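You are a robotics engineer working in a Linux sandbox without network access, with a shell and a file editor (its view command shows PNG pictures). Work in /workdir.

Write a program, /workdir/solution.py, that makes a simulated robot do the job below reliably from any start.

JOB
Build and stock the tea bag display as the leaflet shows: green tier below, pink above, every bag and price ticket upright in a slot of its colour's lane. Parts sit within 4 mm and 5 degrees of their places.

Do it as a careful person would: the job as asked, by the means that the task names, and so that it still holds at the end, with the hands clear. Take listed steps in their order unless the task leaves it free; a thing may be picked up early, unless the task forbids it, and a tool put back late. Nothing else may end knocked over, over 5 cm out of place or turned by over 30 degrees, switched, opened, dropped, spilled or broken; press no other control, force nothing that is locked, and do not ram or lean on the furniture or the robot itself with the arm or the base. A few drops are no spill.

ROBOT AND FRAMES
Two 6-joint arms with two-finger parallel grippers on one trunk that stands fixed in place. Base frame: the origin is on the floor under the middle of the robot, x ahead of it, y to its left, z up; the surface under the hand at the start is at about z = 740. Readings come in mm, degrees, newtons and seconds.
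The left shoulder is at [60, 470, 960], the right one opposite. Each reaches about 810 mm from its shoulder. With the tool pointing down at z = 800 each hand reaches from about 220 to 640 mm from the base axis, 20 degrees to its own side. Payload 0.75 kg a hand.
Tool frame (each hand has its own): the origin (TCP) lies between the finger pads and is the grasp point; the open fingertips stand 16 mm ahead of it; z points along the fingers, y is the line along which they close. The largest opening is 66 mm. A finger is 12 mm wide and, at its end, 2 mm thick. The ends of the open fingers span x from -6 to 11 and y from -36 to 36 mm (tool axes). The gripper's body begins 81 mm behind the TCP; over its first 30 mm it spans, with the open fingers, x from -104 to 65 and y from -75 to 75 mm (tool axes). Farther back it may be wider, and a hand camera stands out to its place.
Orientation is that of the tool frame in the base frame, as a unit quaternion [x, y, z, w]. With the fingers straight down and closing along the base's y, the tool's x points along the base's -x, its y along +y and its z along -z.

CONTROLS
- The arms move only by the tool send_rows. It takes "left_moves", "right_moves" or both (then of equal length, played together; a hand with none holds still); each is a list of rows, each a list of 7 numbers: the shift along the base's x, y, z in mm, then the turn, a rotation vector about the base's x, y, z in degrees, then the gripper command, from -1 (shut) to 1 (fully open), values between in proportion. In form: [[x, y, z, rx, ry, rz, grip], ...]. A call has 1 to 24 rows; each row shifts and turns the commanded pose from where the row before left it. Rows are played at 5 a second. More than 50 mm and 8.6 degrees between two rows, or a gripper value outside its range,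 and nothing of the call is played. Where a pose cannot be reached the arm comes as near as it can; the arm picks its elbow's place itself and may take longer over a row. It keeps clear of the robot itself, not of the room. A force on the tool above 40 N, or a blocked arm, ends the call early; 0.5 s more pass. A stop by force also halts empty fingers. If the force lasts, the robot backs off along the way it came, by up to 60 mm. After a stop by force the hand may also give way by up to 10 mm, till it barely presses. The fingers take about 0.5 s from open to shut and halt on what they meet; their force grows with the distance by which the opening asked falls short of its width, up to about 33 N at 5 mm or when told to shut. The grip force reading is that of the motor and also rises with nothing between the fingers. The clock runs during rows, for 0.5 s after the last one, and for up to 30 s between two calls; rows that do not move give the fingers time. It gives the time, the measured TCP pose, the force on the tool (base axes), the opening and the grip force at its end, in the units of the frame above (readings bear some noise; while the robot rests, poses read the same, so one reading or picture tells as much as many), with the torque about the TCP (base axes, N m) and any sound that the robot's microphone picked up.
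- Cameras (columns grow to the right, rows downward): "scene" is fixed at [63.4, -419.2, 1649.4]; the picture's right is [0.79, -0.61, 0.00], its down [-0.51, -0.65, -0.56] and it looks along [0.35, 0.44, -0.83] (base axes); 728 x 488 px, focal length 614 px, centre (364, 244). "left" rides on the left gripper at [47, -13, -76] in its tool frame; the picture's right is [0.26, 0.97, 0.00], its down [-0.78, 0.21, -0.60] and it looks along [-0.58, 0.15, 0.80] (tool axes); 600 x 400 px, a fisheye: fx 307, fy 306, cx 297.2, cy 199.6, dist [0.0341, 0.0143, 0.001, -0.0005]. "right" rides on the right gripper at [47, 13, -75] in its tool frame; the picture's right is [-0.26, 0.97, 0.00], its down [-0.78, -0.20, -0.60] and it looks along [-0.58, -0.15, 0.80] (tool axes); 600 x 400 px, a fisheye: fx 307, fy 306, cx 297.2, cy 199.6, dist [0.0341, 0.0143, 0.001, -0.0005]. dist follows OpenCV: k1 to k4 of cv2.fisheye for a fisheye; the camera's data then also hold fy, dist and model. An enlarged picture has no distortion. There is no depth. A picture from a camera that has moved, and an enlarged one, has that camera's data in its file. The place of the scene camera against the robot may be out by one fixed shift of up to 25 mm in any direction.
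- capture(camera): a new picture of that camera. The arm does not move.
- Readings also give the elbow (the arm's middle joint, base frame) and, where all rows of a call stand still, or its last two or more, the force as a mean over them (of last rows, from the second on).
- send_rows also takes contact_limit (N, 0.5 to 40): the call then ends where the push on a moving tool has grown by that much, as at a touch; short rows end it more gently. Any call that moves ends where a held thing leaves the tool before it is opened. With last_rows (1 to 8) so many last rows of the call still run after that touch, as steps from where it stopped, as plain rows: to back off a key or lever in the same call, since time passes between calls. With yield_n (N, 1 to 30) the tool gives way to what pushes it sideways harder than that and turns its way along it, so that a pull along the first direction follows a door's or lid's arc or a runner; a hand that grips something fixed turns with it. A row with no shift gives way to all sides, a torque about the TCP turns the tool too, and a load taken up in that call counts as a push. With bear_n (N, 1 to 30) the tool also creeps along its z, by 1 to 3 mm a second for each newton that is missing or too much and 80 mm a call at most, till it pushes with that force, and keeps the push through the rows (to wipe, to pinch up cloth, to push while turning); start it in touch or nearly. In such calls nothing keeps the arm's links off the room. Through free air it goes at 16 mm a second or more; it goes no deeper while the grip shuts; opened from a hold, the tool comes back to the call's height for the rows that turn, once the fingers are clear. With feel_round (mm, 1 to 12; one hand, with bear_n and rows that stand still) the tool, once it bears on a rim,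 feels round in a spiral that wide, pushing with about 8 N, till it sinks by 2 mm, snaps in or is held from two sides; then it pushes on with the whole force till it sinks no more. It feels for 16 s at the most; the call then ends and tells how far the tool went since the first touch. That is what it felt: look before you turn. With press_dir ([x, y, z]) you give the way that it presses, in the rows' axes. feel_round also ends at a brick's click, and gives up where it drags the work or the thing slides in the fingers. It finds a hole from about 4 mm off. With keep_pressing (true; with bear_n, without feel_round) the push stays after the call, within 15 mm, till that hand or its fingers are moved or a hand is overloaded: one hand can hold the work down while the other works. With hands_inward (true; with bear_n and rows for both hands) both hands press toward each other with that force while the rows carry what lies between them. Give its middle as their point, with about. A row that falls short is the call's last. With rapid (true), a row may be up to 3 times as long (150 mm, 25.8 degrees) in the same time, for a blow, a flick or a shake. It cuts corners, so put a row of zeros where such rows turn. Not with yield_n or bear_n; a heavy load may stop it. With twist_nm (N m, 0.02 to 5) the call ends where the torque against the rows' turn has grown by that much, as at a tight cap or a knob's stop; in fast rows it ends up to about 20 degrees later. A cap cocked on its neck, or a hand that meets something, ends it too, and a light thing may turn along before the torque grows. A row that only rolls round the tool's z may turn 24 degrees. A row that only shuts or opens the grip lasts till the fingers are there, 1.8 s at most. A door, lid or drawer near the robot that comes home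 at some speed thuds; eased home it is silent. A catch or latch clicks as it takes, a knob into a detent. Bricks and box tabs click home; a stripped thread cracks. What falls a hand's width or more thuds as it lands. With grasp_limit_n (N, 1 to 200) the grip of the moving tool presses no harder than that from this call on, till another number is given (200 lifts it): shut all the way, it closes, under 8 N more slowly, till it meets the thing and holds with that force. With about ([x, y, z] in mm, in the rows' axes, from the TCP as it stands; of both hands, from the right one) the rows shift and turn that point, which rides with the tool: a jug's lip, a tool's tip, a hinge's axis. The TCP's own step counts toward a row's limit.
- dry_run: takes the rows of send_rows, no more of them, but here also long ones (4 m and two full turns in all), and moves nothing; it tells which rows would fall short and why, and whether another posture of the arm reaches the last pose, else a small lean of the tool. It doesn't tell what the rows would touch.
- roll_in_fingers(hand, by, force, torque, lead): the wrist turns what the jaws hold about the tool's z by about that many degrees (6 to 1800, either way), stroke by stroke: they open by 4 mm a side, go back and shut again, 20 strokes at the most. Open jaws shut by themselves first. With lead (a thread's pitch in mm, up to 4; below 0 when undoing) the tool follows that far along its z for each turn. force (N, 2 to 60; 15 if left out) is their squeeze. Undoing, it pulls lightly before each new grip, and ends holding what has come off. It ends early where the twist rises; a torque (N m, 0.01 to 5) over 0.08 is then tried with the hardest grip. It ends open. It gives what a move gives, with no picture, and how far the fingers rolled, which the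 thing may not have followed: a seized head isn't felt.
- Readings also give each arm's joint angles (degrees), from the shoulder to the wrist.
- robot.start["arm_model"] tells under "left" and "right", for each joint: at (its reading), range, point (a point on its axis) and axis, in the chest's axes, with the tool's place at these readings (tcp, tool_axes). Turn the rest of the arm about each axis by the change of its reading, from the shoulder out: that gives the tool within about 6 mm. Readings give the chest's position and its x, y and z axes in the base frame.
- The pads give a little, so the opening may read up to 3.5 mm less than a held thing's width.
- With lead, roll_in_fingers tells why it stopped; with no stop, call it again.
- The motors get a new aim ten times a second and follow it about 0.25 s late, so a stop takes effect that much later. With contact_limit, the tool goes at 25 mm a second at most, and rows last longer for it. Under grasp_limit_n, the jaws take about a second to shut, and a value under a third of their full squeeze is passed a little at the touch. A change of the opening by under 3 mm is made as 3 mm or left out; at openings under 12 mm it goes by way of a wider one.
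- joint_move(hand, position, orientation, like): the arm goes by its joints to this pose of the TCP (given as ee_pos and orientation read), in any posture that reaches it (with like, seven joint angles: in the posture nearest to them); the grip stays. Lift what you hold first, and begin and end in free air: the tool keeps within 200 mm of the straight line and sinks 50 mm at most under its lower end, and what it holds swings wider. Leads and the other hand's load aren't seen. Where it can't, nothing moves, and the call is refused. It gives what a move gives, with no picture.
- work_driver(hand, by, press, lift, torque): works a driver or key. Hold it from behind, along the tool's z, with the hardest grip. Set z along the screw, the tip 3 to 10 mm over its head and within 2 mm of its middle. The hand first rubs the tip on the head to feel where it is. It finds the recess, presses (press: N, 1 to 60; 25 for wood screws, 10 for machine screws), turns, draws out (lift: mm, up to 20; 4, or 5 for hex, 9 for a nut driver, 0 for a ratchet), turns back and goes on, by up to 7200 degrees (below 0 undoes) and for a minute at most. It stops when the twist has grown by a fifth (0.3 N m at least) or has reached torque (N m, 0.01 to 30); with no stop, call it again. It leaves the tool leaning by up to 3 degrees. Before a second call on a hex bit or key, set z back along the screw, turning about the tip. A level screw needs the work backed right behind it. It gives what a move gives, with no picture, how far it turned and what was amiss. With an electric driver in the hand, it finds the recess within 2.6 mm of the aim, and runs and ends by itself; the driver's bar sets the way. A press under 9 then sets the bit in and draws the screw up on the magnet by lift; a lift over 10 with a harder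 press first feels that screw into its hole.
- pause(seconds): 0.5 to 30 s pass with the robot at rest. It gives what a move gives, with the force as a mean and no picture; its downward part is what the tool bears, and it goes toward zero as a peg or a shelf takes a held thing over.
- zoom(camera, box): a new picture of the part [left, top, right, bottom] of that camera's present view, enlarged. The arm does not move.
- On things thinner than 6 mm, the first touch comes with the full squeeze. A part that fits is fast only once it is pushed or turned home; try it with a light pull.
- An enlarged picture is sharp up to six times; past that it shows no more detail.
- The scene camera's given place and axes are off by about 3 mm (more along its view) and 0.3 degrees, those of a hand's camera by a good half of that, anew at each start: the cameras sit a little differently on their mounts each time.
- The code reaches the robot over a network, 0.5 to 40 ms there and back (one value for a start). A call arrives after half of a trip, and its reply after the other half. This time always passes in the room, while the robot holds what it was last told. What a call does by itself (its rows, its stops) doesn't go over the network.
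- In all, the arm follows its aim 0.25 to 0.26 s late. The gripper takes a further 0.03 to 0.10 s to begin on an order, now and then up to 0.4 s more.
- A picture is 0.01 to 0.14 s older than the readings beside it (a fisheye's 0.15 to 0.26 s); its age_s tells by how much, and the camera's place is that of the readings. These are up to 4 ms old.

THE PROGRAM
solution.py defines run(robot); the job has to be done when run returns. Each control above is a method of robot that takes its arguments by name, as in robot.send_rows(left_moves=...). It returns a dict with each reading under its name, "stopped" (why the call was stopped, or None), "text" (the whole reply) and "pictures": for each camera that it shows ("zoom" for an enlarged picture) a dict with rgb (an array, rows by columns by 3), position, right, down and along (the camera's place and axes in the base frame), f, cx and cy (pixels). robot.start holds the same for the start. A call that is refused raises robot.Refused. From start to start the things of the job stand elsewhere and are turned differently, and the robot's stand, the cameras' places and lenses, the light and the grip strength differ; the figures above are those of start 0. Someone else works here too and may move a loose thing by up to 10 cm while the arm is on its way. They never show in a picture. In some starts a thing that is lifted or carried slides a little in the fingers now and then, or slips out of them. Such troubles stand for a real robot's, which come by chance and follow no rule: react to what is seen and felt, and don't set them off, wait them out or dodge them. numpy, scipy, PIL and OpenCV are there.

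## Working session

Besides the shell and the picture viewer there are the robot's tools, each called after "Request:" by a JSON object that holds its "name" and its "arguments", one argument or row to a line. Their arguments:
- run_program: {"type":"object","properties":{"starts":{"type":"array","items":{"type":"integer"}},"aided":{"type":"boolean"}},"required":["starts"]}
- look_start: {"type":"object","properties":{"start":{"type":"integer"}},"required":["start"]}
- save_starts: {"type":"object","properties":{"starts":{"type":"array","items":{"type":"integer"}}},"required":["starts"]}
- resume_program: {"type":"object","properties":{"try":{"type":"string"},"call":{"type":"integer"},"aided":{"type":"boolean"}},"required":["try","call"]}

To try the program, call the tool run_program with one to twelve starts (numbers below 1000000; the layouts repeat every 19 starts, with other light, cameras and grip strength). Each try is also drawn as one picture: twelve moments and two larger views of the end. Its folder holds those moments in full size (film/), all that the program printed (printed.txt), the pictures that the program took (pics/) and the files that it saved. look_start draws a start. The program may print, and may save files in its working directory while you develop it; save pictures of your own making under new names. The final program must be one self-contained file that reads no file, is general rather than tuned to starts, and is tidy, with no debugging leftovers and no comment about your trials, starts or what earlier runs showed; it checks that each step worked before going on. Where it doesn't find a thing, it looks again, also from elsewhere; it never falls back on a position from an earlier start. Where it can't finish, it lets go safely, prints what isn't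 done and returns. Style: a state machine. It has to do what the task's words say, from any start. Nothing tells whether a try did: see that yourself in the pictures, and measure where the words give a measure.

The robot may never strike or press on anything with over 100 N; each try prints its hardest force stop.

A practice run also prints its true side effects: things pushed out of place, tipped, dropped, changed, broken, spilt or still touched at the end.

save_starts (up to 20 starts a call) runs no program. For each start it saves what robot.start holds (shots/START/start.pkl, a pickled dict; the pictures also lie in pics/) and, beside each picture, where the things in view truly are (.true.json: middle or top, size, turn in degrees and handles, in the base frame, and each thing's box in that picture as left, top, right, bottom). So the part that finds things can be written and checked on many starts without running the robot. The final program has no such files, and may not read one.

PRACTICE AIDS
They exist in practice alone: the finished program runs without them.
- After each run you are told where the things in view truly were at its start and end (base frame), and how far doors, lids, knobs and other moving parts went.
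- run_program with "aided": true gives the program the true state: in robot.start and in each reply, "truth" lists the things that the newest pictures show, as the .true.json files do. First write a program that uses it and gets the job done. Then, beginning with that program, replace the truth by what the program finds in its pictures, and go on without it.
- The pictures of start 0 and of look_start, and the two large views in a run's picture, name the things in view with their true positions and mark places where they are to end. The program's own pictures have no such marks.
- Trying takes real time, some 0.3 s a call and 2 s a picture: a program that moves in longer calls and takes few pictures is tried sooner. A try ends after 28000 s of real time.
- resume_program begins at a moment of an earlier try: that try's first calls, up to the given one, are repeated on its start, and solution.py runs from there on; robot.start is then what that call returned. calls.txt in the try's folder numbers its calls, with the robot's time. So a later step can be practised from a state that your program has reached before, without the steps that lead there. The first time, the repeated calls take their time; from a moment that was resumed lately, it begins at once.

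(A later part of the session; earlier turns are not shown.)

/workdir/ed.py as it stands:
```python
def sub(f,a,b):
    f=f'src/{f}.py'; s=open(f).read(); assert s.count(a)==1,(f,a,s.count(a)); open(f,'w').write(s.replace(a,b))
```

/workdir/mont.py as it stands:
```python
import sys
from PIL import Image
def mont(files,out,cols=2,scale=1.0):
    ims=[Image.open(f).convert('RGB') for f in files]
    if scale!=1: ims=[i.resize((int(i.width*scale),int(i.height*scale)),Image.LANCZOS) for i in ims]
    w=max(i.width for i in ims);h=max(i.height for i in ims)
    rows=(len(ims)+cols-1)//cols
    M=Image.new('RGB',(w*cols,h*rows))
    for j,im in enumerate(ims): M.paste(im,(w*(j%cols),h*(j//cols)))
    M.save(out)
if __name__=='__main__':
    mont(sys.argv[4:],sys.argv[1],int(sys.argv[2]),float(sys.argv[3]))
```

Request:
{"name": "run_program", "arguments": {
  "starts": [34,47,48,49,54,56,38,39,40,43,44,45],
  "aided": true
}}

```text
start 34: the program ran to its end; ended at 2418 s after 1295 calls; force stops 0; side effects: none; picture: runs/020_start34/film.png
truly, at the start (base frame, mm): green rack tier middle [522.0, -110.0, 761.0], turned -91.0 degrees; pink rack tier middle [360.0, -104.0, 761.0], turned -87.0 degrees; yellow-tagged tea bag middle [348.0, 122.0, 799.0], turned -89.0 degrees; red-tagged tea bag middle [394.0, 123.0, 799.0], turned -89.0 degrees; blue-tagged tea bag middle [440.0, 124.0, 799.0], turned -89.0 degrees; blue-tagged tea bag middle [486.0, 124.0, 799.0], turned -89.0 degrees; yellow-tagged tea bag middle [532.0, 125.0, 799.0], turned -89.0 degrees; red-tagged tea bag middle [578.0, 125.0, 799.0], turned -89.0 degrees; red-tagged tea bag middle [316.0, -340.0, 799.0], turned -94.0 degrees; blue-tagged tea bag middle [361.0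, -343.0, 799.0], turned -94.0 degrees; yellow-tagged tea bag middle [407.0, -346.0, 799.0], turned -94.0 degrees; red-tagged tea bag middle [453.0, -349.0, 799.0], turned -94.0 degrees; yellow-tagged tea bag middle [499.0, -353.0, 799.0], turned -94.0 degrees; blue-tagged tea bag middle [545.0, -356.0, 799.0], turned -94.0 degrees; rack post middle [543.0, -486.0, 815.0], turned -74.0 degrees; rack post middle [589.0, -472.0, 815.0], turned -74.0 degrees
truly, at the end (base frame, mm): green rack tier middle [357.0, -96.0, 761.0], turned -89.0 degrees; pink rack tier middle [358.0, -97.0, 900.0], turned -89.0 degrees; yellow-tagged tea bag middle [335.0, -100.0, 954.0], turned -89.0 degrees; red-tagged tea bag middle [333.0, -14.0, 816.0], turned -89.0 degrees; blue-tagged tea bag middle [332.0, -178.0, 954.0], turned -89.0 degrees; blue-tagged tea bag middle [334.0, -179.0, 816.0], turned -89.0 degrees; yellow-tagged tea bag middle [333.0, -96.0, 816.0], turned -90.0 degrees; red-tagged tea bag middle [380.0, -11.0, 954.0], turned -89.0 degrees; blue-tagged tea bag middle [382.0, -177.0, 954.0], turned -90.0 degrees; yellow-tagged tea bag middle [381.0, -94.0, 954.0], turned -89.0 degrees; red-tagged tea bag middle [330.0, -12.0, 954.0], turned -89.0 degrees; yellow-tagged tea bag middle [382.0, -96.0, 816.0], turned -89.0 degrees; blue-tagged tea bag middle [384.0, -177.0, 816.0], turned -89.0 degrees; rack post middle [306.0, 48.0, 829.0], turned -66.0 degrees; rack post middle [309.0, -242.0, 829.0], turned -86.0 degrees; rack post middle [409.0, -241.0, 829.0], turned 10.0 degrees
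Setback: the pink tier is not where it was
Setback: the blue price ticket does not go in
Setback: the blue price ticket does not go in
Setback: the blue price ticket does not go in
Setback: the blue price ticket does not go in
Setback: the blue price ticket does not go in
Setback: the blue price ticket does not go in
Setback: the blue price ticket does not go in
Setback: the blue price ticket does not go in
Setback: the blue price ticket does not go in
Setback: the blue price ticket does not go in
Setback: the blue price ticket does not go in
Setback: the blue price ticket does not go in
Not done: pink tier on the posts (0 of 1 in place); price tickets (0 of 3 in place)

start 47: the program ran to its end; ended at 1240 s after 619 calls; force stops 0; side effects: none; picture: runs/020_start47/film.png
truly, at the start (base frame, mm): green rack tier middle [529.0, 71.0, 761.0], turned -90.0 degrees; pink rack tier middle [367.0, 70.0, 761.0], turned -85.0 degrees; yellow-tagged tea bag middle [381.0, 312.0, 799.0], turned -93.0 degrees; red-tagged tea bag middle [427.0, 309.0, 799.0], turned -93.0 degrees; blue-tagged tea bag middle [473.0, 307.0, 799.0], turned -93.0 degrees; blue-tagged tea bag middle [519.0, 304.0, 799.0], turned -93.0 degrees; yellow-tagged tea bag middle [565.0, 302.0, 799.0], turned -93.0 degrees; red-tagged tea bag middle [611.0, 299.0, 799.0], turned -93.0 degrees; red-tagged tea bag middle [327.0, -191.0, 799.0], turned -87.0 degrees; blue-tagged tea bag middle [373.0, -188.0, 799.0], turned -87.0 degrees; yellow-tagged tea bag middle [419.0, -186.0, 799.0], turned -87.0 degrees; red-tagged tea bag middle [465.0, -184.0, 799.0], turned -87.0 degrees; yellow-tagged tea bag middle [511.0, -182.0, 799.0], turned -87.0 degrees; blue-tagged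 tea bag middle [557.0, -179.0, 799.0], turned -87.0 degrees; rack post middle [431.0, -339.0, 815.0], turned -77.0 degrees; rack post middle [478.0, -329.0, 815.0], turned -77.0 degrees
truly, at the end (base frame, mm): green rack tier middle [363.0, 37.0, 761.0], turned -90.0 degrees; pink rack tier middle [363.0, 37.0, 900.0], turned -91.0 degrees; yellow-tagged tea bag middle [338.0, 36.0, 954.0], turned -91.0 degrees; red-tagged tea bag middle [340.0, 120.0, 954.0], turned -91.0 degrees; blue-tagged tea bag middle [338.0, -45.0, 816.0], turned -90.0 degrees; blue-tagged tea bag middle [389.0, -47.0, 816.0], turned -90.0 degrees; yellow-tagged tea bag middle [389.0, 36.0, 954.0], turned -91.0 degrees; red-tagged tea bag middle [390.0, 120.0, 954.0], turned -90.0 degrees; red-tagged tea bag middle [391.0, 120.0, 816.0], turned -90.0 degrees; blue-tagged tea bag middle [337.0, -45.0, 954.0], turned -88.0 degrees; yellow-tagged tea bag middle [339.0, 37.0, 816.0], turned -90.0 degrees; red-tagged tea bag middle [340.0, 120.0, 816.0], turned -90.0 degrees; yellow-tagged tea bag middle [388.0, 37.0, 816.0], turned -90.0 degrees; blue-tagged tea bag middle [388.0, -46.0, 954.0], turned -91.0 degrees; rack post middle [315.0, 183.0, 829.0], turned 90.0 degrees; rack post middle [412.0, -108.0, 829.0], turned 30.0 degrees
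Setback: the green tier is not where it was
The display is built and stocked.

start 48: the program ran to its end; ended at 1205 s after 591 calls; force stops 0; side effects: none; picture: runs/020_start48/film.png
truly, at the start (base frame, mm): green rack tier middle [584.0, -42.0, 761.0], turned -87.0 degrees; pink rack tier middle [424.0, -50.0, 761.0], turned -90.0 degrees; yellow-tagged tea bag middle [384.0, 187.0, 799.0], turned -87.0 degrees; red-tagged tea bag middle [430.0, 189.0, 799.0], turned -87.0 degrees; blue-tagged tea bag middle [475.0, 192.0, 799.0], turned -87.0 degrees; blue-tagged tea bag middle [521.0, 194.0, 799.0], turned -87.0 degrees; yellow-tagged tea bag middle [567.0, 196.0, 799.0], turned -87.0 degrees; red-tagged tea bag middle [613.0, 198.0, 799.0], turned -87.0 degrees; red-tagged tea bag middle [376.0, -308.0, 799.0], turned -89.0 degrees; blue-tagged tea bag middle [422.0, -307.0, 799.0], turned -89.0 degrees; yellow-tagged tea bag middle [468.0, -306.0, 799.0], turned -89.0 degrees; red-tagged tea bag middle [514.0, -305.0, 799.0], turned -89.0 degrees; yellow-tagged tea bag middle [560.0, -303.0, 799.0], turned -89.0 degrees; blue-tagged tea bag middle [606.0, -302.0, 799.0], turned -89.0 degrees; rack post middle [547.0, -413.0, 815.0], turned -114.0 degrees; rack post middle [591.0, -433.0, 815.0], turned -114.0 degrees
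truly, at the end (base frame, mm): green rack tier middle [426.0, -31.0, 761.0], turned -90.0 degrees; pink rack tier middle [426.0, -31.0, 900.0], turned -90.0 degrees; yellow-tagged tea bag middle [402.0, -30.0, 954.0], turned -90.0 degrees; red-tagged tea bag middle [400.0, 52.0, 954.0], turned -90.0 degrees; blue-tagged tea bag middle [403.0, -116.0, 816.0], turned -90.0 degrees; blue-tagged tea bag middle [451.0, -113.0, 816.0], turned -90.0 degrees; yellow-tagged tea bag middle [402.0, -33.0, 816.0], turned -90.0 degrees; red-tagged tea bag middle [451.0, 52.0, 954.0], turned -90.0 degrees; red-tagged tea bag middle [452.0, 53.0, 816.0], turned -90.0 degrees; blue-tagged tea bag middle [401.0, -113.0, 954.0], turned -90.0 degrees; red-tagged tea bag middle [402.0, 51.0, 816.0], turned -90.0 degrees; yellow-tagged tea bag middle [451.0, -31.0, 954.0], turned -90.0 degrees; blue-tagged tea bag middle [452.0, -112.0, 954.0], turned -90.0 degrees; rack post middle [377.0, -176.0, 829.0], turned -40.0 degrees; rack post middle [477.0, -176.0, 829.0], turned 26.0 degrees; rack post middle [376.0, 113.0, 829.0], turned -99.0 degrees
Setback: something holds up the left arm
The display is built and stocked.

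start 49: the program ran to its end; ended at 1049 s after 521 calls; force stops 0; side effects: none; picture: runs/020_start49/film.png
truly, at the start (base frame, mm): green rack tier middle [535.0, 40.0, 761.0], turned -85.0 degrees; pink rack tier middle [360.0, 28.0, 761.0], turned -94.0 degrees; yellow-tagged tea bag middle [328.0, 301.0, 799.0], turned -92.0 degrees; red-tagged tea bag middle [373.0, 299.0, 799.0], turned -92.0 degrees; blue-tagged tea bag middle [419.0, 297.0, 799.0], turned -92.0 degrees; blue-tagged tea bag middle [465.0, 295.0, 799.0], turned -92.0 degrees; yellow-tagged tea bag middle [511.0, 293.0, 799.0], turned -92.0 degrees; red-tagged tea bag middle [557.0, 292.0, 799.0], turned -92.0 degrees; red-tagged tea bag middle [298.0, -208.0, 799.0], turned -91.0 degrees; blue-tagged tea bag middle [344.0, -209.0, 799.0], turned -91.0 degrees; yellow-tagged tea bag middle [390.0, -210.0, 799.0], turned -91.0 degrees; red-tagged tea bag middle [436.0, -211.0, 799.0], turned -91.0 degrees; yellow-tagged tea bag middle [482.0, -212.0, 799.0], turned -91.0 degrees; blue-tagged tea bag middle [528.0, -213.0, 799.0], turned -91.0 degrees; rack post middle [494.0, -314.0, 815.0], turned -95.0 degrees; rack post middle [542.0, -318.0, 815.0], turned -95.0 degrees
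truly, at the end (base frame, mm): green rack tier middle [360.0, 14.0, 761.0], turned -90.0 degrees; pink rack tier middle [360.0, 13.0, 900.0], turned -90.0 degrees; yellow-tagged tea bag middle [334.0, 12.0, 954.0], turned -90.0 degrees; red-tagged tea bag middle [385.0, 95.0, 954.0], turned -90.0 degrees; blue-tagged tea bag middle [335.0, -69.0, 816.0], turned -90.0 degrees; blue-tagged tea bag middle [385.0, -70.0, 816.0], turned -90.0 degrees; yellow-tagged tea bag middle [384.0, 13.0, 954.0], turned -90.0 degrees; red-tagged tea bag middle [335.0, 96.0, 954.0], turned -90.0 degrees; red-tagged tea bag middle [336.0, 97.0, 816.0], turned -90.0 degrees; blue-tagged tea bag middle [386.0, -68.0, 954.0], turned -90.0 degrees; yellow-tagged tea bag middle [385.0, 14.0, 816.0], turned -90.0 degrees; red-tagged tea bag middle [387.0, 97.0, 816.0], turned -90.0 degrees; yellow-tagged tea bag middle [336.0, 14.0, 816.0], turned -90.0 degrees; blue-tagged tea bag middle [335.0, -68.0, 954.0], turned -90.0 degrees; rack post middle [310.0, 159.0, 829.0], turned 89.0 degrees; rack post middle [410.0, -131.0, 829.0], turned 30.0 degrees
The display is built and stocked.

start 54: the program ran to its end; ended at 1103 s after 539 calls; force stops 0; side effects: none; picture: runs/020_start54/film.png
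truly, at the start (base frame, mm): green rack tier middle [535.0, 3.0, 761.0], turned -91.0 degrees; pink rack tier middle [372.0, 0.0, 761.0], turned -86.0 degrees; yellow-tagged tea bag middle [365.0, 239.0, 799.0], turned -91.0 degrees; red-tagged tea bag middle [411.0, 237.0, 799.0], turned -91.0 degrees; blue-tagged tea bag middle [457.0, 236.0, 799.0], turned -91.0 degrees; blue-tagged tea bag middle [503.0, 235.0, 799.0], turned -91.0 degrees; yellow-tagged tea bag middle [549.0, 234.0, 799.0], turned -91.0 degrees; red-tagged tea bag middle [595.0, 233.0, 799.0], turned -91.0 degrees; red-tagged tea bag middle [328.0, -257.0, 799.0], turned -85.0 degrees; blue-tagged tea bag middle [374.0, -253.0, 799.0], turned -85.0 degrees; yellow-tagged tea bag middle [420.0, -249.0, 799.0], turned -85.0 degrees; red-tagged tea bag middle [466.0, -245.0, 799.0], turned -85.0 degrees; yellow-tagged tea bag middle [512.0, -241.0, 799.0], turned -85.0 degrees; blue-tagged tea bag middle [557.0, -237.0, 799.0], turned -85.0 degrees; rack post middle [498.0, -384.0, 815.0], turned -58.0 degrees; rack post middle [539.0, -358.0, 815.0], turned -58.0 degrees
truly, at the end (base frame, mm): green rack tier middle [373.0, -8.0, 761.0], turned -91.0 degrees; pink rack tier middle [373.0, -8.0, 900.0], turned -91.0 degrees; yellow-tagged tea bag middle [349.0, -8.0, 816.0], turned -91.0 degrees; red-tagged tea bag middle [350.0, 75.0, 954.0], turned -90.0 degrees; blue-tagged tea bag middle [348.0, -92.0, 816.0], turned -91.0 degrees; blue-tagged tea bag middle [398.0, -92.0, 816.0], turned -91.0 degrees; yellow-tagged tea bag middle [348.0, -9.0, 954.0], turned -91.0 degrees; red-tagged tea bag middle [400.0, 74.0, 954.0], turned -90.0 degrees; red-tagged tea bag middle [399.0,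 76.0, 816.0], turned -91.0 degrees; blue-tagged tea bag middle [347.0, -91.0, 954.0], turned -91.0 degrees; yellow-tagged tea bag middle [398.0, -7.0, 816.0], turned -91.0 degrees; red-tagged tea bag middle [351.0, 76.0, 816.0], turned -91.0 degrees; yellow-tagged tea bag middle [399.0, -7.0, 954.0], turned -91.0 degrees; blue-tagged tea bag middle [398.0, -89.0, 954.0], turned -91.0 degrees; rack post middle [422.0, -154.0, 829.0], turned 30.0 degrees; rack post middle [323.0, -153.0, 829.0], turned 29.0 degrees
The display is built and stocked.

start 56: the program ran to its end; ended at 1179 s after 577 calls; force stops 0; side effects: none; picture: runs/020_start56/film.png
truly, at the start (base frame, mm): green rack tier middle [539.0, -73.0, 761.0], turned -97.0 degrees; pink rack tier middle [357.0, -78.0, 761.0], turned -90.0 degrees; yellow-tagged tea bag middle [332.0, 208.0, 799.0], turned -88.0 degrees; red-tagged tea bag middle [378.0, 210.0, 799.0], turned -88.0 degrees; blue-tagged tea bag middle [424.0, 211.0, 799.0], turned -88.0 degrees; blue-tagged tea bag middle [470.0, 212.0, 799.0], turned -88.0 degrees; yellow-tagged tea bag middle [516.0, 214.0, 799.0], turned -88.0 degrees; red-tagged tea bag middle [562.0, 215.0, 799.0], turned -88.0 degrees; red-tagged tea bag middle [338.0, -313.0, 799.0], turned -89.0 degrees; blue-tagged tea bag middle [384.0, -312.0, 799.0], turned -89.0 degrees; yellow-tagged tea bag middle [430.0, -311.0, 799.0], turned -89.0 degrees; red-tagged tea bag middle [476.0, -310.0, 799.0], turned -89.0 degrees; yellow-tagged tea bag middle [522.0, -308.0, 799.0], turned -89.0 degrees; blue-tagged tea bag middle [568.0, -307.0, 799.0], turned -89.0 degrees; rack post middle [520.0, -438.0, 815.0], turned -115.0 degrees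; rack post middle [564.0, -458.0, 815.0], turned -115.0 degrees
truly, at the end (base frame, mm): green rack tier middle [364.0, -7.0, 761.0], turned -89.0 degrees; pink rack tier middle [365.0, -8.0, 900.0], turned -89.0 degrees; yellow-tagged tea bag middle [339.0, -8.0, 816.0], turned -89.0 degrees; red-tagged tea bag middle [390.0, 75.0, 954.0], turned -89.0 degrees; blue-tagged tea bag middle [339.0, -91.0, 816.0], turned -89.0 degrees; blue-tagged tea bag middle [390.0, -91.0, 816.0], turned -90.0 degrees; yellow-tagged tea bag middle [389.0, -8.0, 816.0], turned -90.0 degrees; red-tagged tea bag middle [337.0, 76.0, 954.0], turned -90.0 degrees; red-tagged tea bag middle [388.0, 77.0, 816.0], turned -89.0 degrees; blue-tagged tea bag middle [342.0, -91.0, 954.0], turned -89.0 degrees; yellow-tagged tea bag middle [339.0, -8.0, 954.0], turned -90.0 degrees; red-tagged tea bag middle [338.0, 75.0, 816.0], turned -89.0 degrees; yellow-tagged tea bag middle [389.0, -6.0, 954.0], turned -90.0 degrees; blue-tagged tea bag middle [391.0, -89.0, 954.0], turned -89.0 degrees; rack post middle [313.0, 137.0, 829.0], turned 87.0 degrees; rack post middle [415.0, -152.0, 829.0], turned 29.0 degrees
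Setback: something holds up the right arm
The display is built and stocked.

start 38: the program ran to its end; ended at 1146 s after 563 calls; force stops 0; side effects: none; picture: runs/020_start38/film.png
truly, at the start (base frame, mm): green rack tier middle [539.0, 53.0, 761.0], turned -88.0 degrees; pink rack tier middle [365.0, 39.0, 761.0], turned -91.0 degrees; yellow-tagged tea bag middle [355.0, 312.0, 799.0], turned -90.0 degrees; red-tagged tea bag middle [401.0, 312.0, 799.0], turned -90.0 degrees; blue-tagged tea bag middle [447.0, 312.0, 799.0], turned -90.0 degrees; blue-tagged tea bag middle [493.0, 312.0, 799.0], turned -90.0 degrees; yellow-tagged tea bag middle [539.0, 312.0, 799.0], turned -90.0 degrees; red-tagged tea bag middle [585.0, 312.0, 799.0], turned -90.0 degrees; red-tagged tea bag middle [310.0, -192.0, 799.0], turned -91.0 degrees; blue-tagged tea bag middle [356.0, -193.0, 799.0], turned -91.0 degrees; yellow-tagged tea bag middle [402.0, -193.0, 799.0], turned -91.0 degrees; red-tagged tea bag middle [448.0, -194.0, 799.0], turned -91.0 degrees; yellow-tagged tea bag middle [494.0, -195.0, 799.0], turned -91.0 degrees; blue-tagged tea bag middle [540.0, -195.0, 799.0], turned -91.0 degrees; rack post middle [378.0, -319.0, 815.0], turned -58.0 degrees; rack post middle [418.0, -294.0, 815.0], turned -58.0 degrees
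truly, at the end (base frame, mm): green rack tier middle [362.0, 30.0, 761.0], turned -90.0 degrees; pink rack tier middle [362.0, 30.0, 900.0], turned -90.0 degrees; yellow-tagged tea bag middle [387.0, 29.0, 954.0], turned -91.0 degrees; red-tagged tea bag middle [388.0, 112.0, 954.0], turned -90.0 degrees; blue-tagged tea bag middle [338.0, -53.0, 816.0], turned -90.0 degrees; blue-tagged tea bag middle [386.0, -54.0, 816.0], turned -90.0 degrees; yellow-tagged tea bag middle [336.0, 30.0, 954.0], turned -91.0 degrees; red-tagged tea bag middle [339.0, 112.0, 954.0], turned -90.0 degrees; red-tagged tea bag middle [388.0, 113.0, 816.0], turned -90.0 degrees; blue-tagged tea bag middle [388.0, -53.0, 954.0], turned -91.0 degrees; yellow-tagged tea bag middle [338.0, 31.0, 816.0], turned -90.0 degrees; red-tagged tea bag middle [339.0, 113.0, 816.0], turned -90.0 degrees; yellow-tagged tea bag middle [389.0, 29.0, 816.0], turned -90.0 degrees; blue-tagged tea bag middle [337.0, -51.0, 954.0], turned -90.0 degrees; rack post middle [411.0, -116.0, 829.0], turned 40.0 degrees; rack post middle [313.0, 176.0, 829.0], turned 100.0 degrees
The display is built and stocked.

start 39: the program ran to its end; ended at 1068 s after 532 calls; force stops 0; side effects: none; picture: runs/020_start39/film.png
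truly, at the start (base frame, mm): green rack tier middle [531.0, -35.0, 761.0], turned -85.0 degrees; pink rack tier middle [352.0, -31.0, 761.0], turned -90.0 degrees; yellow-tagged tea bag middle [325.0, 200.0, 799.0], turned -86.0 degrees; red-tagged tea bag middle [371.0, 204.0, 799.0], turned -86.0 degrees; blue-tagged tea bag middle [417.0, 207.0, 799.0], turned -86.0 degrees; blue-tagged tea bag middle [463.0, 211.0, 799.0], turned -86.0 degrees; yellow-tagged tea bag middle [509.0, 214.0, 799.0], turned -86.0 degrees; red-tagged tea bag middle [555.0, 217.0, 799.0], turned -86.0 degrees; red-tagged tea bag middle [348.0, -289.0, 799.0], turned -89.0 degrees; blue-tagged tea bag middle [394.0, -289.0, 799.0], turned -89.0 degrees; yellow-tagged tea bag middle [440.0, -288.0, 799.0], turned -89.0 degrees; red-tagged tea bag middle [486.0, -287.0, 799.0], turned -89.0 degrees; yellow-tagged tea bag middle [532.0, -286.0, 799.0], turned -89.0 degrees; blue-tagged tea bag middle [578.0, -285.0, 799.0], turned -89.0 degrees; rack post middle [564.0, -415.0, 815.0], turned -99.0 degrees; rack post middle [611.0, -423.0, 815.0], turned -99.0 degrees
truly, at the end (base frame, mm): green rack tier middle [348.0, -22.0, 761.0], turned -89.0 degrees; pink rack tier middle [348.0, -21.0, 900.0], turned -89.0 degrees; yellow-tagged tea bag middle [322.0, -24.0, 816.0], turned -89.0 degrees; red-tagged tea bag middle [373.0, 63.0, 954.0], turned -89.0 degrees; blue-tagged tea bag middle [325.0, -106.0, 816.0], turned -89.0 degrees; blue-tagged tea bag middle [373.0, -106.0, 816.0], turned -89.0 degrees; yellow-tagged tea bag middle [373.0, -22.0, 816.0], turned -90.0 degrees; red-tagged tea bag middle [322.0, 61.0, 954.0], turned -90.0 degrees; red-tagged tea bag middle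 [323.0, 60.0, 816.0], turned -90.0 degrees; blue-tagged tea bag middle [372.0, -103.0, 954.0], turned -89.0 degrees; yellow-tagged tea bag middle [372.0, -21.0, 954.0], turned -89.0 degrees; red-tagged tea bag middle [372.0, 61.0, 816.0], turned -89.0 degrees; yellow-tagged tea bag middle [323.0, -21.0, 954.0], turned -89.0 degrees; blue-tagged tea bag middle [325.0, -104.0, 954.0], turned -89.0 degrees; rack post middle [397.0, 124.0, 829.0], turned 11.0 degrees; rack post middle [299.0, -167.0, 829.0], turned -149.0 degrees
The display is built and stocked.

start 40: the program ran to its end; ended at 1080 s after 537 calls; force stops 0; side effects: none; picture: runs/020_start40/film.png
truly, at the start (base frame, mm): green rack tier middle [538.0, -13.0, 761.0], turned -87.0 degrees; pink rack tier middle [362.0, -2.0, 761.0], turned -86.0 degrees; yellow-tagged tea bag middle [333.0, 260.0, 799.0], turned -93.0 degrees; red-tagged tea bag middle [379.0, 257.0, 799.0], turned -93.0 degrees; blue-tagged tea bag middle [425.0, 255.0, 799.0], turned -93.0 degrees; blue-tagged tea bag middle [471.0, 253.0, 799.0], turned -93.0 degrees; yellow-tagged tea bag middle [517.0, 251.0, 799.0], turned -93.0 degrees; red-tagged tea bag middle [563.0, 249.0, 799.0], turned -93.0 degrees; red-tagged tea bag middle [361.0, -252.0, 799.0], turned -88.0 degrees; blue-tagged tea bag middle [407.0, -251.0, 799.0], turned -88.0 degrees; yellow-tagged tea bag middle [453.0, -249.0, 799.0], turned -88.0 degrees; red-tagged tea bag middle [499.0, -248.0, 799.0], turned -88.0 degrees; yellow-tagged tea bag middle [545.0, -246.0, 799.0], turned -88.0 degrees; blue-tagged tea bag middle [591.0, -245.0, 799.0], turned -88.0 degrees; rack post middle [441.0, -345.0, 815.0], turned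 -89.0 degrees; rack post middle [489.0, -345.0, 815.0], turned -89.0 degrees
truly, at the end (base frame, mm): green rack tier middle [362.0, -6.0, 761.0], turned -91.0 degrees; pink rack tier middle [363.0, -7.0, 900.0], turned -91.0 degrees; yellow-tagged tea bag middle [388.0, -8.0, 816.0], turned -91.0 degrees; red-tagged tea bag middle [339.0, 76.0, 954.0], turned -91.0 degrees; blue-tagged tea bag middle [338.0, -89.0, 816.0], turned -91.0 degrees; blue-tagged tea bag middle [386.0, -90.0, 816.0], turned -91.0 degrees; yellow-tagged tea bag middle [339.0, -6.0, 954.0], turned -91.0 degrees; red-tagged tea bag middle [390.0, 75.0, 954.0], turned -91.0 degrees; red-tagged tea bag middle [389.0, 78.0, 816.0], turned -91.0 degrees; blue-tagged tea bag middle [336.0, -88.0, 954.0], turned -90.0 degrees; yellow-tagged tea bag middle [337.0, -7.0, 816.0], turned -91.0 degrees; red-tagged tea bag middle [340.0, 76.0, 816.0], turned -91.0 degrees; yellow-tagged tea bag middle [387.0, -7.0, 954.0], turned -91.0 degrees; blue-tagged tea bag middle [387.0, -89.0, 954.0], turned -91.0 degrees; rack post middle [310.0, -151.0, 829.0], turned -51.0 degrees; rack post middle [410.0, -152.0, 829.0], turned 9.0 degrees
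The display is built and stocked.

start 43: the program ran to its end; ended at 1208 s after 594 calls; force stops 0; side effects: none; picture: runs/020_start43/film.png
truly, at the start (base frame, mm): green rack tier middle [535.0, 50.0, 761.0], turned -90.0 degrees; pink rack tier middle [380.0, 49.0, 761.0], turned -90.0 degrees; yellow-tagged tea bag middle [313.0, 313.0, 799.0], turned -93.0 degrees; red-tagged tea bag middle [359.0, 311.0, 799.0], turned -93.0 degrees; blue-tagged tea bag middle [405.0, 308.0, 799.0], turned -93.0 degrees; blue-tagged tea bag middle [451.0, 306.0, 799.0], turned -93.0 degrees; yellow-tagged tea bag middle [497.0, 303.0, 799.0], turned -93.0 degrees; red-tagged tea bag middle [543.0, 300.0, 799.0], turned -93.0 degrees; red-tagged tea bag middle [309.0, -191.0, 799.0], turned -87.0 degrees; blue-tagged tea bag middle [355.0, -188.0, 799.0], turned -87.0 degrees; yellow-tagged tea bag middle [401.0, -186.0, 799.0], turned -87.0 degrees; red-tagged tea bag middle [447.0, -183.0, 799.0], turned -87.0 degrees; yellow-tagged tea bag middle [493.0, -181.0, 799.0], turned -87.0 degrees; blue-tagged tea bag middle [539.0, -178.0, 799.0], turned -87.0 degrees; rack post middle [486.0, -332.0, 815.0], turned -83.0 degrees; rack post middle [533.0, -327.0, 815.0], turned -83.0 degrees
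truly, at the end (base frame, mm): green rack tier middle [378.0, 43.0, 761.0], turned -90.0 degrees; pink rack tier middle [378.0, 44.0, 900.0], turned -90.0 degrees; yellow-tagged tea bag middle [352.0, 43.0, 954.0], turned -90.0 degrees; red-tagged tea bag middle [405.0, 126.0, 954.0], turned -90.0 degrees; blue-tagged tea bag middle [355.0, -37.0, 816.0], turned -90.0 degrees; blue-tagged tea bag middle [404.0, -40.0, 816.0], turned -90.0 degrees; yellow-tagged tea bag middle [404.0, 44.0, 954.0], turned -90.0 degrees; red-tagged tea bag middle [404.0, 126.0, 816.0], turned -90.0 degrees; red-tagged tea bag middle [353.0, 128.0, 954.0], turned -90.0 degrees; blue-tagged tea bag middle [354.0, -38.0, 954.0], turned -90.0 degrees; yellow-tagged tea bag middle [353.0, 45.0, 816.0], turned -90.0 degrees; red-tagged tea bag middle [353.0, 127.0, 816.0], turned -90.0 degrees; yellow-tagged tea bag middle [405.0, 43.0, 816.0], turned -90.0 degrees; blue-tagged tea bag middle [403.0, -39.0, 954.0], turned -90.0 degrees; rack post middle [328.0, -102.0, 829.0], turned -49.0 degrees; rack post middle [428.0, 188.0, 829.0], turned 50.0 degrees
Setback: the left arm was stopped: stopped in row 9 (left hand): the held thing left the tool; the commanded pose is now the measured one
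The display is built and stocked.

start 44: the program ran to its end; ended at 1067 s after 522 calls; force stops 0; side effects: none; picture: runs/020_start44/film.png
truly, at the start (base frame, mm): green rack tier middle [530.0, -40.0, 761.0], turned -93.0 degrees; pink rack tier middle [360.0, -29.0, 761.0], turned -93.0 degrees; yellow-tagged tea bag middle [403.0, 197.0, 799.0], turned -87.0 degrees; red-tagged tea bag middle [449.0, 200.0, 799.0], turned -87.0 degrees; blue-tagged tea bag middle [495.0, 203.0, 799.0], turned -87.0 degrees; blue-tagged tea bag middle [541.0, 206.0, 799.0], turned -87.0 degrees; yellow-tagged tea bag middle [587.0, 209.0, 799.0], turned -87.0 degrees; red-tagged tea bag middle [633.0, 211.0, 799.0], turned -87.0 degrees; red-tagged tea bag middle [358.0, -293.0, 799.0], turned -92.0 degrees; blue-tagged tea bag middle [404.0, -294.0, 799.0], turned -92.0 degrees; yellow-tagged tea bag middle [450.0, -296.0, 799.0], turned -92.0 degrees; red-tagged tea bag middle [496.0, -298.0, 799.0], turned -92.0 degrees; yellow-tagged tea bag middle [542.0, -300.0, 799.0], turned -92.0 degrees; blue-tagged tea bag middle [588.0, -302.0, 799.0], turned -92.0 degrees; rack post middle [520.0, -393.0, 815.0], turned -84.0 degrees; rack post middle [568.0, -389.0, 815.0], turned -84.0 degrees
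truly, at the end (base frame, mm): green rack tier middle [360.0, -26.0, 761.0], turned -90.0 degrees; pink rack tier middle [360.0, -26.0, 900.0], turned -90.0 degrees; yellow-tagged tea bag middle [336.0, -26.0, 816.0], turned -90.0 degrees; red-tagged tea bag middle [335.0, 58.0, 954.0], turned -90.0 degrees; blue-tagged tea bag middle [337.0, -109.0, 816.0], turned -90.0 degrees; blue-tagged tea bag middle [387.0, -109.0, 816.0], turned -90.0 degrees; yellow-tagged tea bag middle [387.0, -26.0, 816.0], turned -90.0 degrees; red-tagged tea bag middle [387.0, 59.0, 954.0], turned -90.0 degrees; red-tagged tea bag middle [334.0, 56.0, 816.0], turned -90.0 degrees; blue-tagged tea bag middle [334.0, -108.0, 954.0], turned -90.0 degrees; yellow-tagged tea bag middle [336.0, -25.0, 954.0], turned -90.0 degrees; red-tagged tea bag middle [385.0, 58.0, 816.0], turned -90.0 degrees; yellow-tagged tea bag middle [384.0, -26.0, 954.0], turned -90.0 degrees; blue-tagged tea bag middle [386.0, -108.0, 954.0], turned -90.0 degrees; rack post middle [310.0, 119.0, 829.0], turned 91.0 degrees; rack post middle [409.0, 120.0, 829.0], turned 50.0 degrees
The display is built and stocked.

start 45: the program ran to its end; ended at 1134 s after 561 calls; force stops 0; side effects: none; picture: runs/020_start45/film.png
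truly, at the start (base frame, mm): green rack tier middle [539.0, 97.0, 761.0], turned -99.0 degrees; pink rack tier middle [353.0, 85.0, 761.0], turned -87.0 degrees; yellow-tagged tea bag middle [310.0, 355.0, 799.0], turned -96.0 degrees; red-tagged tea bag middle [356.0, 351.0, 799.0], turned -96.0 degrees; blue-tagged tea bag middle [402.0, 346.0, 799.0], turned -96.0 degrees; blue-tagged tea bag middle [448.0, 341.0, 799.0], turned -96.0 degrees; yellow-tagged tea bag middle [494.0, 337.0, 799.0], turned -96.0 degrees; red-tagged tea bag middle [539.0, 332.0, 799.0], turned -96.0 degrees; red-tagged tea bag middle [330.0, -145.0, 799.0], turned -90.0 degrees; blue-tagged tea bag middle [376.0, -145.0, 799.0], turned -90.0 degrees; yellow-tagged tea bag middle [422.0, -145.0, 799.0], turned -90.0 degrees; red-tagged tea bag middle [468.0, -145.0, 799.0], turned -90.0 degrees; yellow-tagged tea bag middle [514.0, -145.0, 799.0], turned -90.0 degrees; blue-tagged tea bag middle [560.0, -145.0, 799.0], turned -90.0 degrees; rack post middle [467.0, -280.0, 815.0], turned -87.0 degrees; rack post middle [515.0, -278.0, 815.0], turned -87.0 degrees
truly, at the end (base frame, mm): green rack tier middle [350.0, 74.0, 761.0], turned -90.0 degrees; pink rack tier middle [350.0, 74.0, 900.0], turned -90.0 degrees; yellow-tagged tea bag middle [326.0, 73.0, 954.0], turned -90.0 degrees; red-tagged tea bag middle [375.0, 155.0, 954.0], turned -90.0 degrees; blue-tagged tea bag middle [325.0, -9.0, 816.0], turned -90.0 degrees; blue-tagged tea bag middle [376.0, -10.0, 816.0], turned -90.0 degrees; yellow-tagged tea bag middle [376.0, 74.0, 954.0], turned -90.0 degrees; red-tagged tea bag middle [374.0, 156.0, 816.0], turned -90.0 degrees; red-tagged tea bag middle [324.0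, 157.0, 954.0], turned -90.0 degrees; blue-tagged tea bag middle [326.0, -8.0, 954.0], turned -90.0 degrees; yellow-tagged tea bag middle [326.0, 76.0, 816.0], turned -90.0 degrees; red-tagged tea bag middle [325.0, 157.0, 816.0], turned -90.0 degrees; blue-tagged tea bag middle [376.0, -9.0, 954.0], turned -90.0 degrees; rack post middle [300.0, 219.0, 829.0], turned 51.0 degrees; rack post middle [402.0, -71.0, 829.0], turned 71.0 degrees; rack post middle [302.0, -72.0, 829.0], turned -62.0 degrees
The display is built and stocked.
```

```bash
cd /workdir; cat ev.py; python3 ev.py 020_start34 | cut -c1-220 | head -30; python3 brief.py 020_start34 | sed -n 14,26p | cut -c1-400
```

```text
"""ev.py RUN...: the task and the few log lines round each trouble"""
import sys,re
for run in sys.argv[1:]:
    L=[re.sub(r'\s+',' ',l).replace('[ ','[').replace('camera_above=','').replace('offset=','').replace('price ticket','T').replace('tea bag','B') for l in open(f'runs/{run}/log.txt')]; seen=set(); print('==',run)
    for i,l in enumerate(L):
        if l.startswith('!') and 'does not go in' not in l:
            t=next((x for x in L[i::-1] if x.startswith('TASK')),''); key=(t[:25],l[:30])
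            if key in seen: continue
            seen.add(key); print(t[5:150]); print('\n'.join('   '+x[:125] for x in L[i-3:i+1] if not x.startswith(('TASK',' REPLY'))))
            j=i+1
            while j<len(L) and not L[j].startswith('TASK'): j+=1
            print('    ->',' '.join(x.split()[0]+(x.split()[1] if x.startswith(' look') else '') for x in L[i+1:j] if x.strip() and not x.startswith((' move','left','right',' REPLY')))[:150],'|',L[j][5:75] if j<len(L) else '')
== 020_start34
right pink tier from [500. -96.8 740. ] to [357. -97.7 879. ] Grip(tilt=15, True, 0) cost 3.1 t=636.6 
    move c323 l by [-85.8 569. 202.4] off [-0.6 0. 0.4 0.3 -0. 0.1] f [4.4 2.2 3.7] o 65.7 
    move c326 r by [231. 403.7 -310.7] off [0.3 0.3 2.6 0.1 -0.3 -0.2] f [-9.2 -7. 1.7] o 42.9 
    look 65 c327 0.7s hand [0. -0. -0.2 0.1 -0.1 -0.1] all [132 418] part [93 340] seat [-0.7 1.3 -0. 0. 0. 0.3] BAD pink tier[9
   !Trouble('the pink tier is not where it was') 
    -> recover search look66 located | right pink tier from [518.9 -121.8 740. ] to [357.6 -97.9 879. ] Grip(
r post t22: V59 [28 30] seat [0.3 0.2 -0.1 -0.1 0.1 0. ] GR.. 18.6 AL.. IN [1.1 0.6 1.7] [0.8 1.8 2.5] [1.2 0.8 2.3] V62 [25 33] seat [-0.5 -0.7 -0. 0.3 -0.2 -0. ] *inspect c307
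r pink tier t15:
    !Trouble('the pink tier is not where it was') *recover c327 *search c329
r pink tier t15: GR. 29.6 AL. IN [-1.1 -0.4 -0.7] [-0.1 0.6 3.] [0.3 1.4 4.1] V71 [265 327] seat [0. -0.1 0. 0.1 0. 0. ]
l blue t22: V72 [35 36] seat [0.3 0. 0.2 -0. 0.2 -0. ] GR.. 7.2 AL. IN [0.1 -0.3 1.4] [0.2 -0.4 3.7] [-0.3 -0.3 3.2] V75 [45 50] seat [-0.3 -0.3 -0. 0. -0. -0.2]
r blue t22: V76 [44 50] seat [-0.3 -0.9 -0. 0.1 0.4 -0.5] GR. 7.2 AL. IN [0.7 -0.5 -1.2] [-0.9 1.4 -0.7] [1.1 0.1 1.9] [-0.5 -0.3 -2.] V79 [43 51] seat [-0.8 -0.7 -0. -0. 0. -0.1]
r blue t15: V80 [18 18] seat [0. 0.2 0.1 -0. 0.1 -0.2] GR. 7.6 AL. IN [0.2 0.1 -0.3] [0.7 0.1 -0.5] V83 [31 36] seat [0.1 -0.2 0. 0.1 -0.2 0. ]
r yellow t15: V84 [36 39] seat [0.2 0.2 0.1 -0.1 0.1 -0. ] GR. 7.6 AL. IN [0.2 0.4 -0.] [0.3 0.4 0.4] V87 [26 35] seat [0.8 0.7 0. 0. 0.1 -0. ]
l red t34: V88 [45 50] seat [0.9 0.2 0.1 -0.1 0.2 0. ] GR. 7.6 AL.. IN [-0.8 1.3 2.2] [-1. -0.1 -1.5] [-1.5 0.2 0.1] [-1.2 -0.7 0.2] V91 [30 32] seat [-1.5 -0.7 0. -0. -0.1 0.2]
l yellow t34: V92 [40 49] seat [-0.5 0.1 0.2 -0. -0.2 -0.1] GR... 7.2 AL. IN [0.8 -0.6 0.4] [0.8 0.3 -0.8] V95 [38 50] seat [0.4 0.7 0. -0. -0. 0.2]
r red t15: V96 [21 39] seat [0.4 0.2 0.1 -0. 0.1 -0.1] GR. 7.2 AL. IN [0.3 -0.2 1.5] [0.3 -0.3 4.] [-0. -1.1 0.8] V99 [46 50] seat [0.1 -1.6 0. 0. 0.1 -0.2]
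l blue price ticket t45: V100 [29 31] seat [0.2 -0. -0. 0. 0.1 -0. ] GR.. 2.3 AL...... IN [2.1 -2.2 10.4] *unjam c523 AL. IN [1.9 -2.3 12.4] *unjam c527 AL. IN [2.5 -3. 12.8] *unjam c531 AL...... IN [1.9 -2.3 12.6] *unjam c540 AL. IN [0.9 -0.7 12.6] *unjam c544 AL. IN [0.2 -3.3 12.8] *unjam c548
    !Trouble('the blue price ticket does not go in') *recover c549 AL... IN [0.9 -0.9 1.1] [0.3 -0.6 0.8] V110 [27 31] seat [0.5 -0. -0. 0. 0.7 0.5] J:blueT [ 0.3 0.5 -0. -0. 0.2 1.4] [32 32] err 0.6 1.4  *inspect c564
```

```bash
cd /workdir && awk '/look 100 /,/look 106 /' runs/020_start34/log.txt | cut -c1-200 | head -48;  rm -f /tmp/m.png; python3 mont.py /tmp/m.png 2 1.3 runs/020_start34/L101.jpg runs/020_start34/L102.jpg runs/020_start34/L104.jpg runs/020_start34/L110.jpg
```

```text
   look 100 c506 0.1s hand [ 0.3 -0.  -0.4  0.   0.   0. ] all [189 232] part [29 31] seat [ 0.2 -0.  -0.   0.   0.1 -0. ] BAD green tier[ 5 26] yellow price ticket[ 9 20]
  grasp c506
   move c507 l by [ -1.9  -0.4 -26.9] off [ 1.9 -0.5 -0.2 -0.  -0.1 -0.1] f [-5.4  0.7  3.2] o 34.6 
   move c508 l by [-1.8  0.5  0.1] off [-0.6 -0.4 -1.5  0.   0.2 -0. ] f [ 8.9 -1.6 -3.4] o 34.6 
   opening 2.3 17.1
  lift c509
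   move c510 l by [ 0.  0. 28.] off [-0.8  0.6 -2.  -0.   0.1  0.1] f [ 8.4 -0.1 -5.2] o 2.3 
   look 101 c511 0.2s hand [ 1.1 -0.1  0.7  0.1 -0.1 -0.1] all [202 253] part [12 17] inhand [ 0.1  0.4  1.7 -0.  -0.   0.1] sd [0.3 0.6 0.5] BAD green tier[ 5 25]
  carry c511
   move c514 l by [-230.7 -443.6  161.1] off [-2.5 -0.8 -1.5  0.2  0.2 -0.5] f [  5.9 -13.1   0.9] o 2.3 
  align c514
   look 102 c515 0.2s hand [-0.6 -0.9 -1.   0.3  0.1 -0. ] all [199 214] part [5 5] inhand [ 0.1  0.5  1.7 -0.  -0.   0.1] sd [0.3 0.6 0.5] 
   move c516 l by [ 4.1  1.8 -7.2] off [-0.8 -0.9 -0.2 -0.   0.1 -0.1] f [  6.7 -15.6  -0.4] o 2.3 
   move c517 l by [0.8 0.9 0.2] off [-0.6  0.1  0.1 -0.1  0.1  0. ] f [  8.4 -16.4   0.7] o 2.3 
   look 103 c518 0.2s hand [-0.1 -0.2 -0.1  0.   0.  -0. ] all [186 204] part [6 6] inhand [ 0.2  0.4  1.7 -0.  -0.   0.1] sd [0.3 0.6 0.5] 
   move c519 l by [ 0.6  0.2 -0. ] off [-1.   0.   0.   0.1  0.1 -0.1] f [ 0.1 -1.2  2.2] o 2.3 
   move c520 l by [ 1. -0. -0.] off [ 1.1 -1.5  1.1 -0.1 -0.1  0.3] f [-1.9  3.   1.2] o 2.3 
   move c521 l by [-1.1  1.4 -1.1] off [ 0.9 -0.5 -0.4 -0.1 -0.2  0.3] f [  7.6 -15.8   3. ] o 2.3 
   move c522 l by [-0.9  0.4  0.4] off [-0.1 -0.5  1.6 -0.3  0.   0.1] f [ 2.8 -5.3 -1.6] o 2.3 
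  insert c522
   move c523 l by [  0.    0.5 -12. ] off [ 2.1 -2.2 10.4 -1.2 -0.8  0.3] f [-1.9  1.2  7.6] o 2.3 
  unjam c523
   move c524 l by [-2.1  2.2 10. ] off [ 0.4  0.9 -4.1  0.3  0.   0.3] f [-1.1  3.4 -1.7] o 2.3 
  align c524
   look 104 c525 0.2s hand [-0.1  0.  -0.1 -0.1 -0.  -0.1] all [201 217] part [7 7] inhand [ 0.2  0.   1.6 -0.2 -0.1  0.1] sd [0.3 1.4 1.1] 
   move c526 l by [-0.5 -0.1 -5.8] off [ 0.4  0.2  0.4  0.1 -0.1  0.2] f [-1.   0.   3.6] o 2.3 
  insert c526
   move c527 l by [ -0.5  -0.2 -12. ] off [ 1.9 -2.3 12.4 -1.4 -1.1  0. ] f [ 2.8 -7.2 10.9] o 2.3 
  unjam c527
   move c528 l by [-1.8  2.2  9.1] off [-0.6  0.2 -0.4  0.   0.  -0.1] f [-7.  14.7 -2.1] o 2.3 
  align c528
   look 105 c529 0.2s hand [-0.1  0.1 -0.4  0.1  0.  -0. ] all [204 214] part [5 6] inhand [ 0.2 -0.3  1.6 -0.3 -0.1  0.1] sd [0.3 1.7 1.5] 
   move c530 l by [ 0.7  1.5 -9.3] off [ 0.1 -0.1 -0.3 -0.  -0.1 -0.2] f [  8.2 -15.9   1.5] o 2.3 
  insert c530
   move c531 l by [ -0.2   0.  -12. ] off [ 2.5 -3.  12.8 -1.4 -1.   0.1] f [ 4.  -9.2 11.8] o 2.3 
  unjam c531
   move c532 l by [-2.5  3.   9.4] off [ 0.6  0.1 -1.7  0.4  0.1  0.1] f [-6.4 13.3 -3.4] o 2.3 
  align c532
   look 106 c533 0.2s hand [-0.  -0.  -0.1  0.1  0.1 -0.1] all [199 216] part [4 7] inhand [ 0.2 -0.5  1.6 -0.2 -0.   0.1] sd [0.3 1.9 1.8] 
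```

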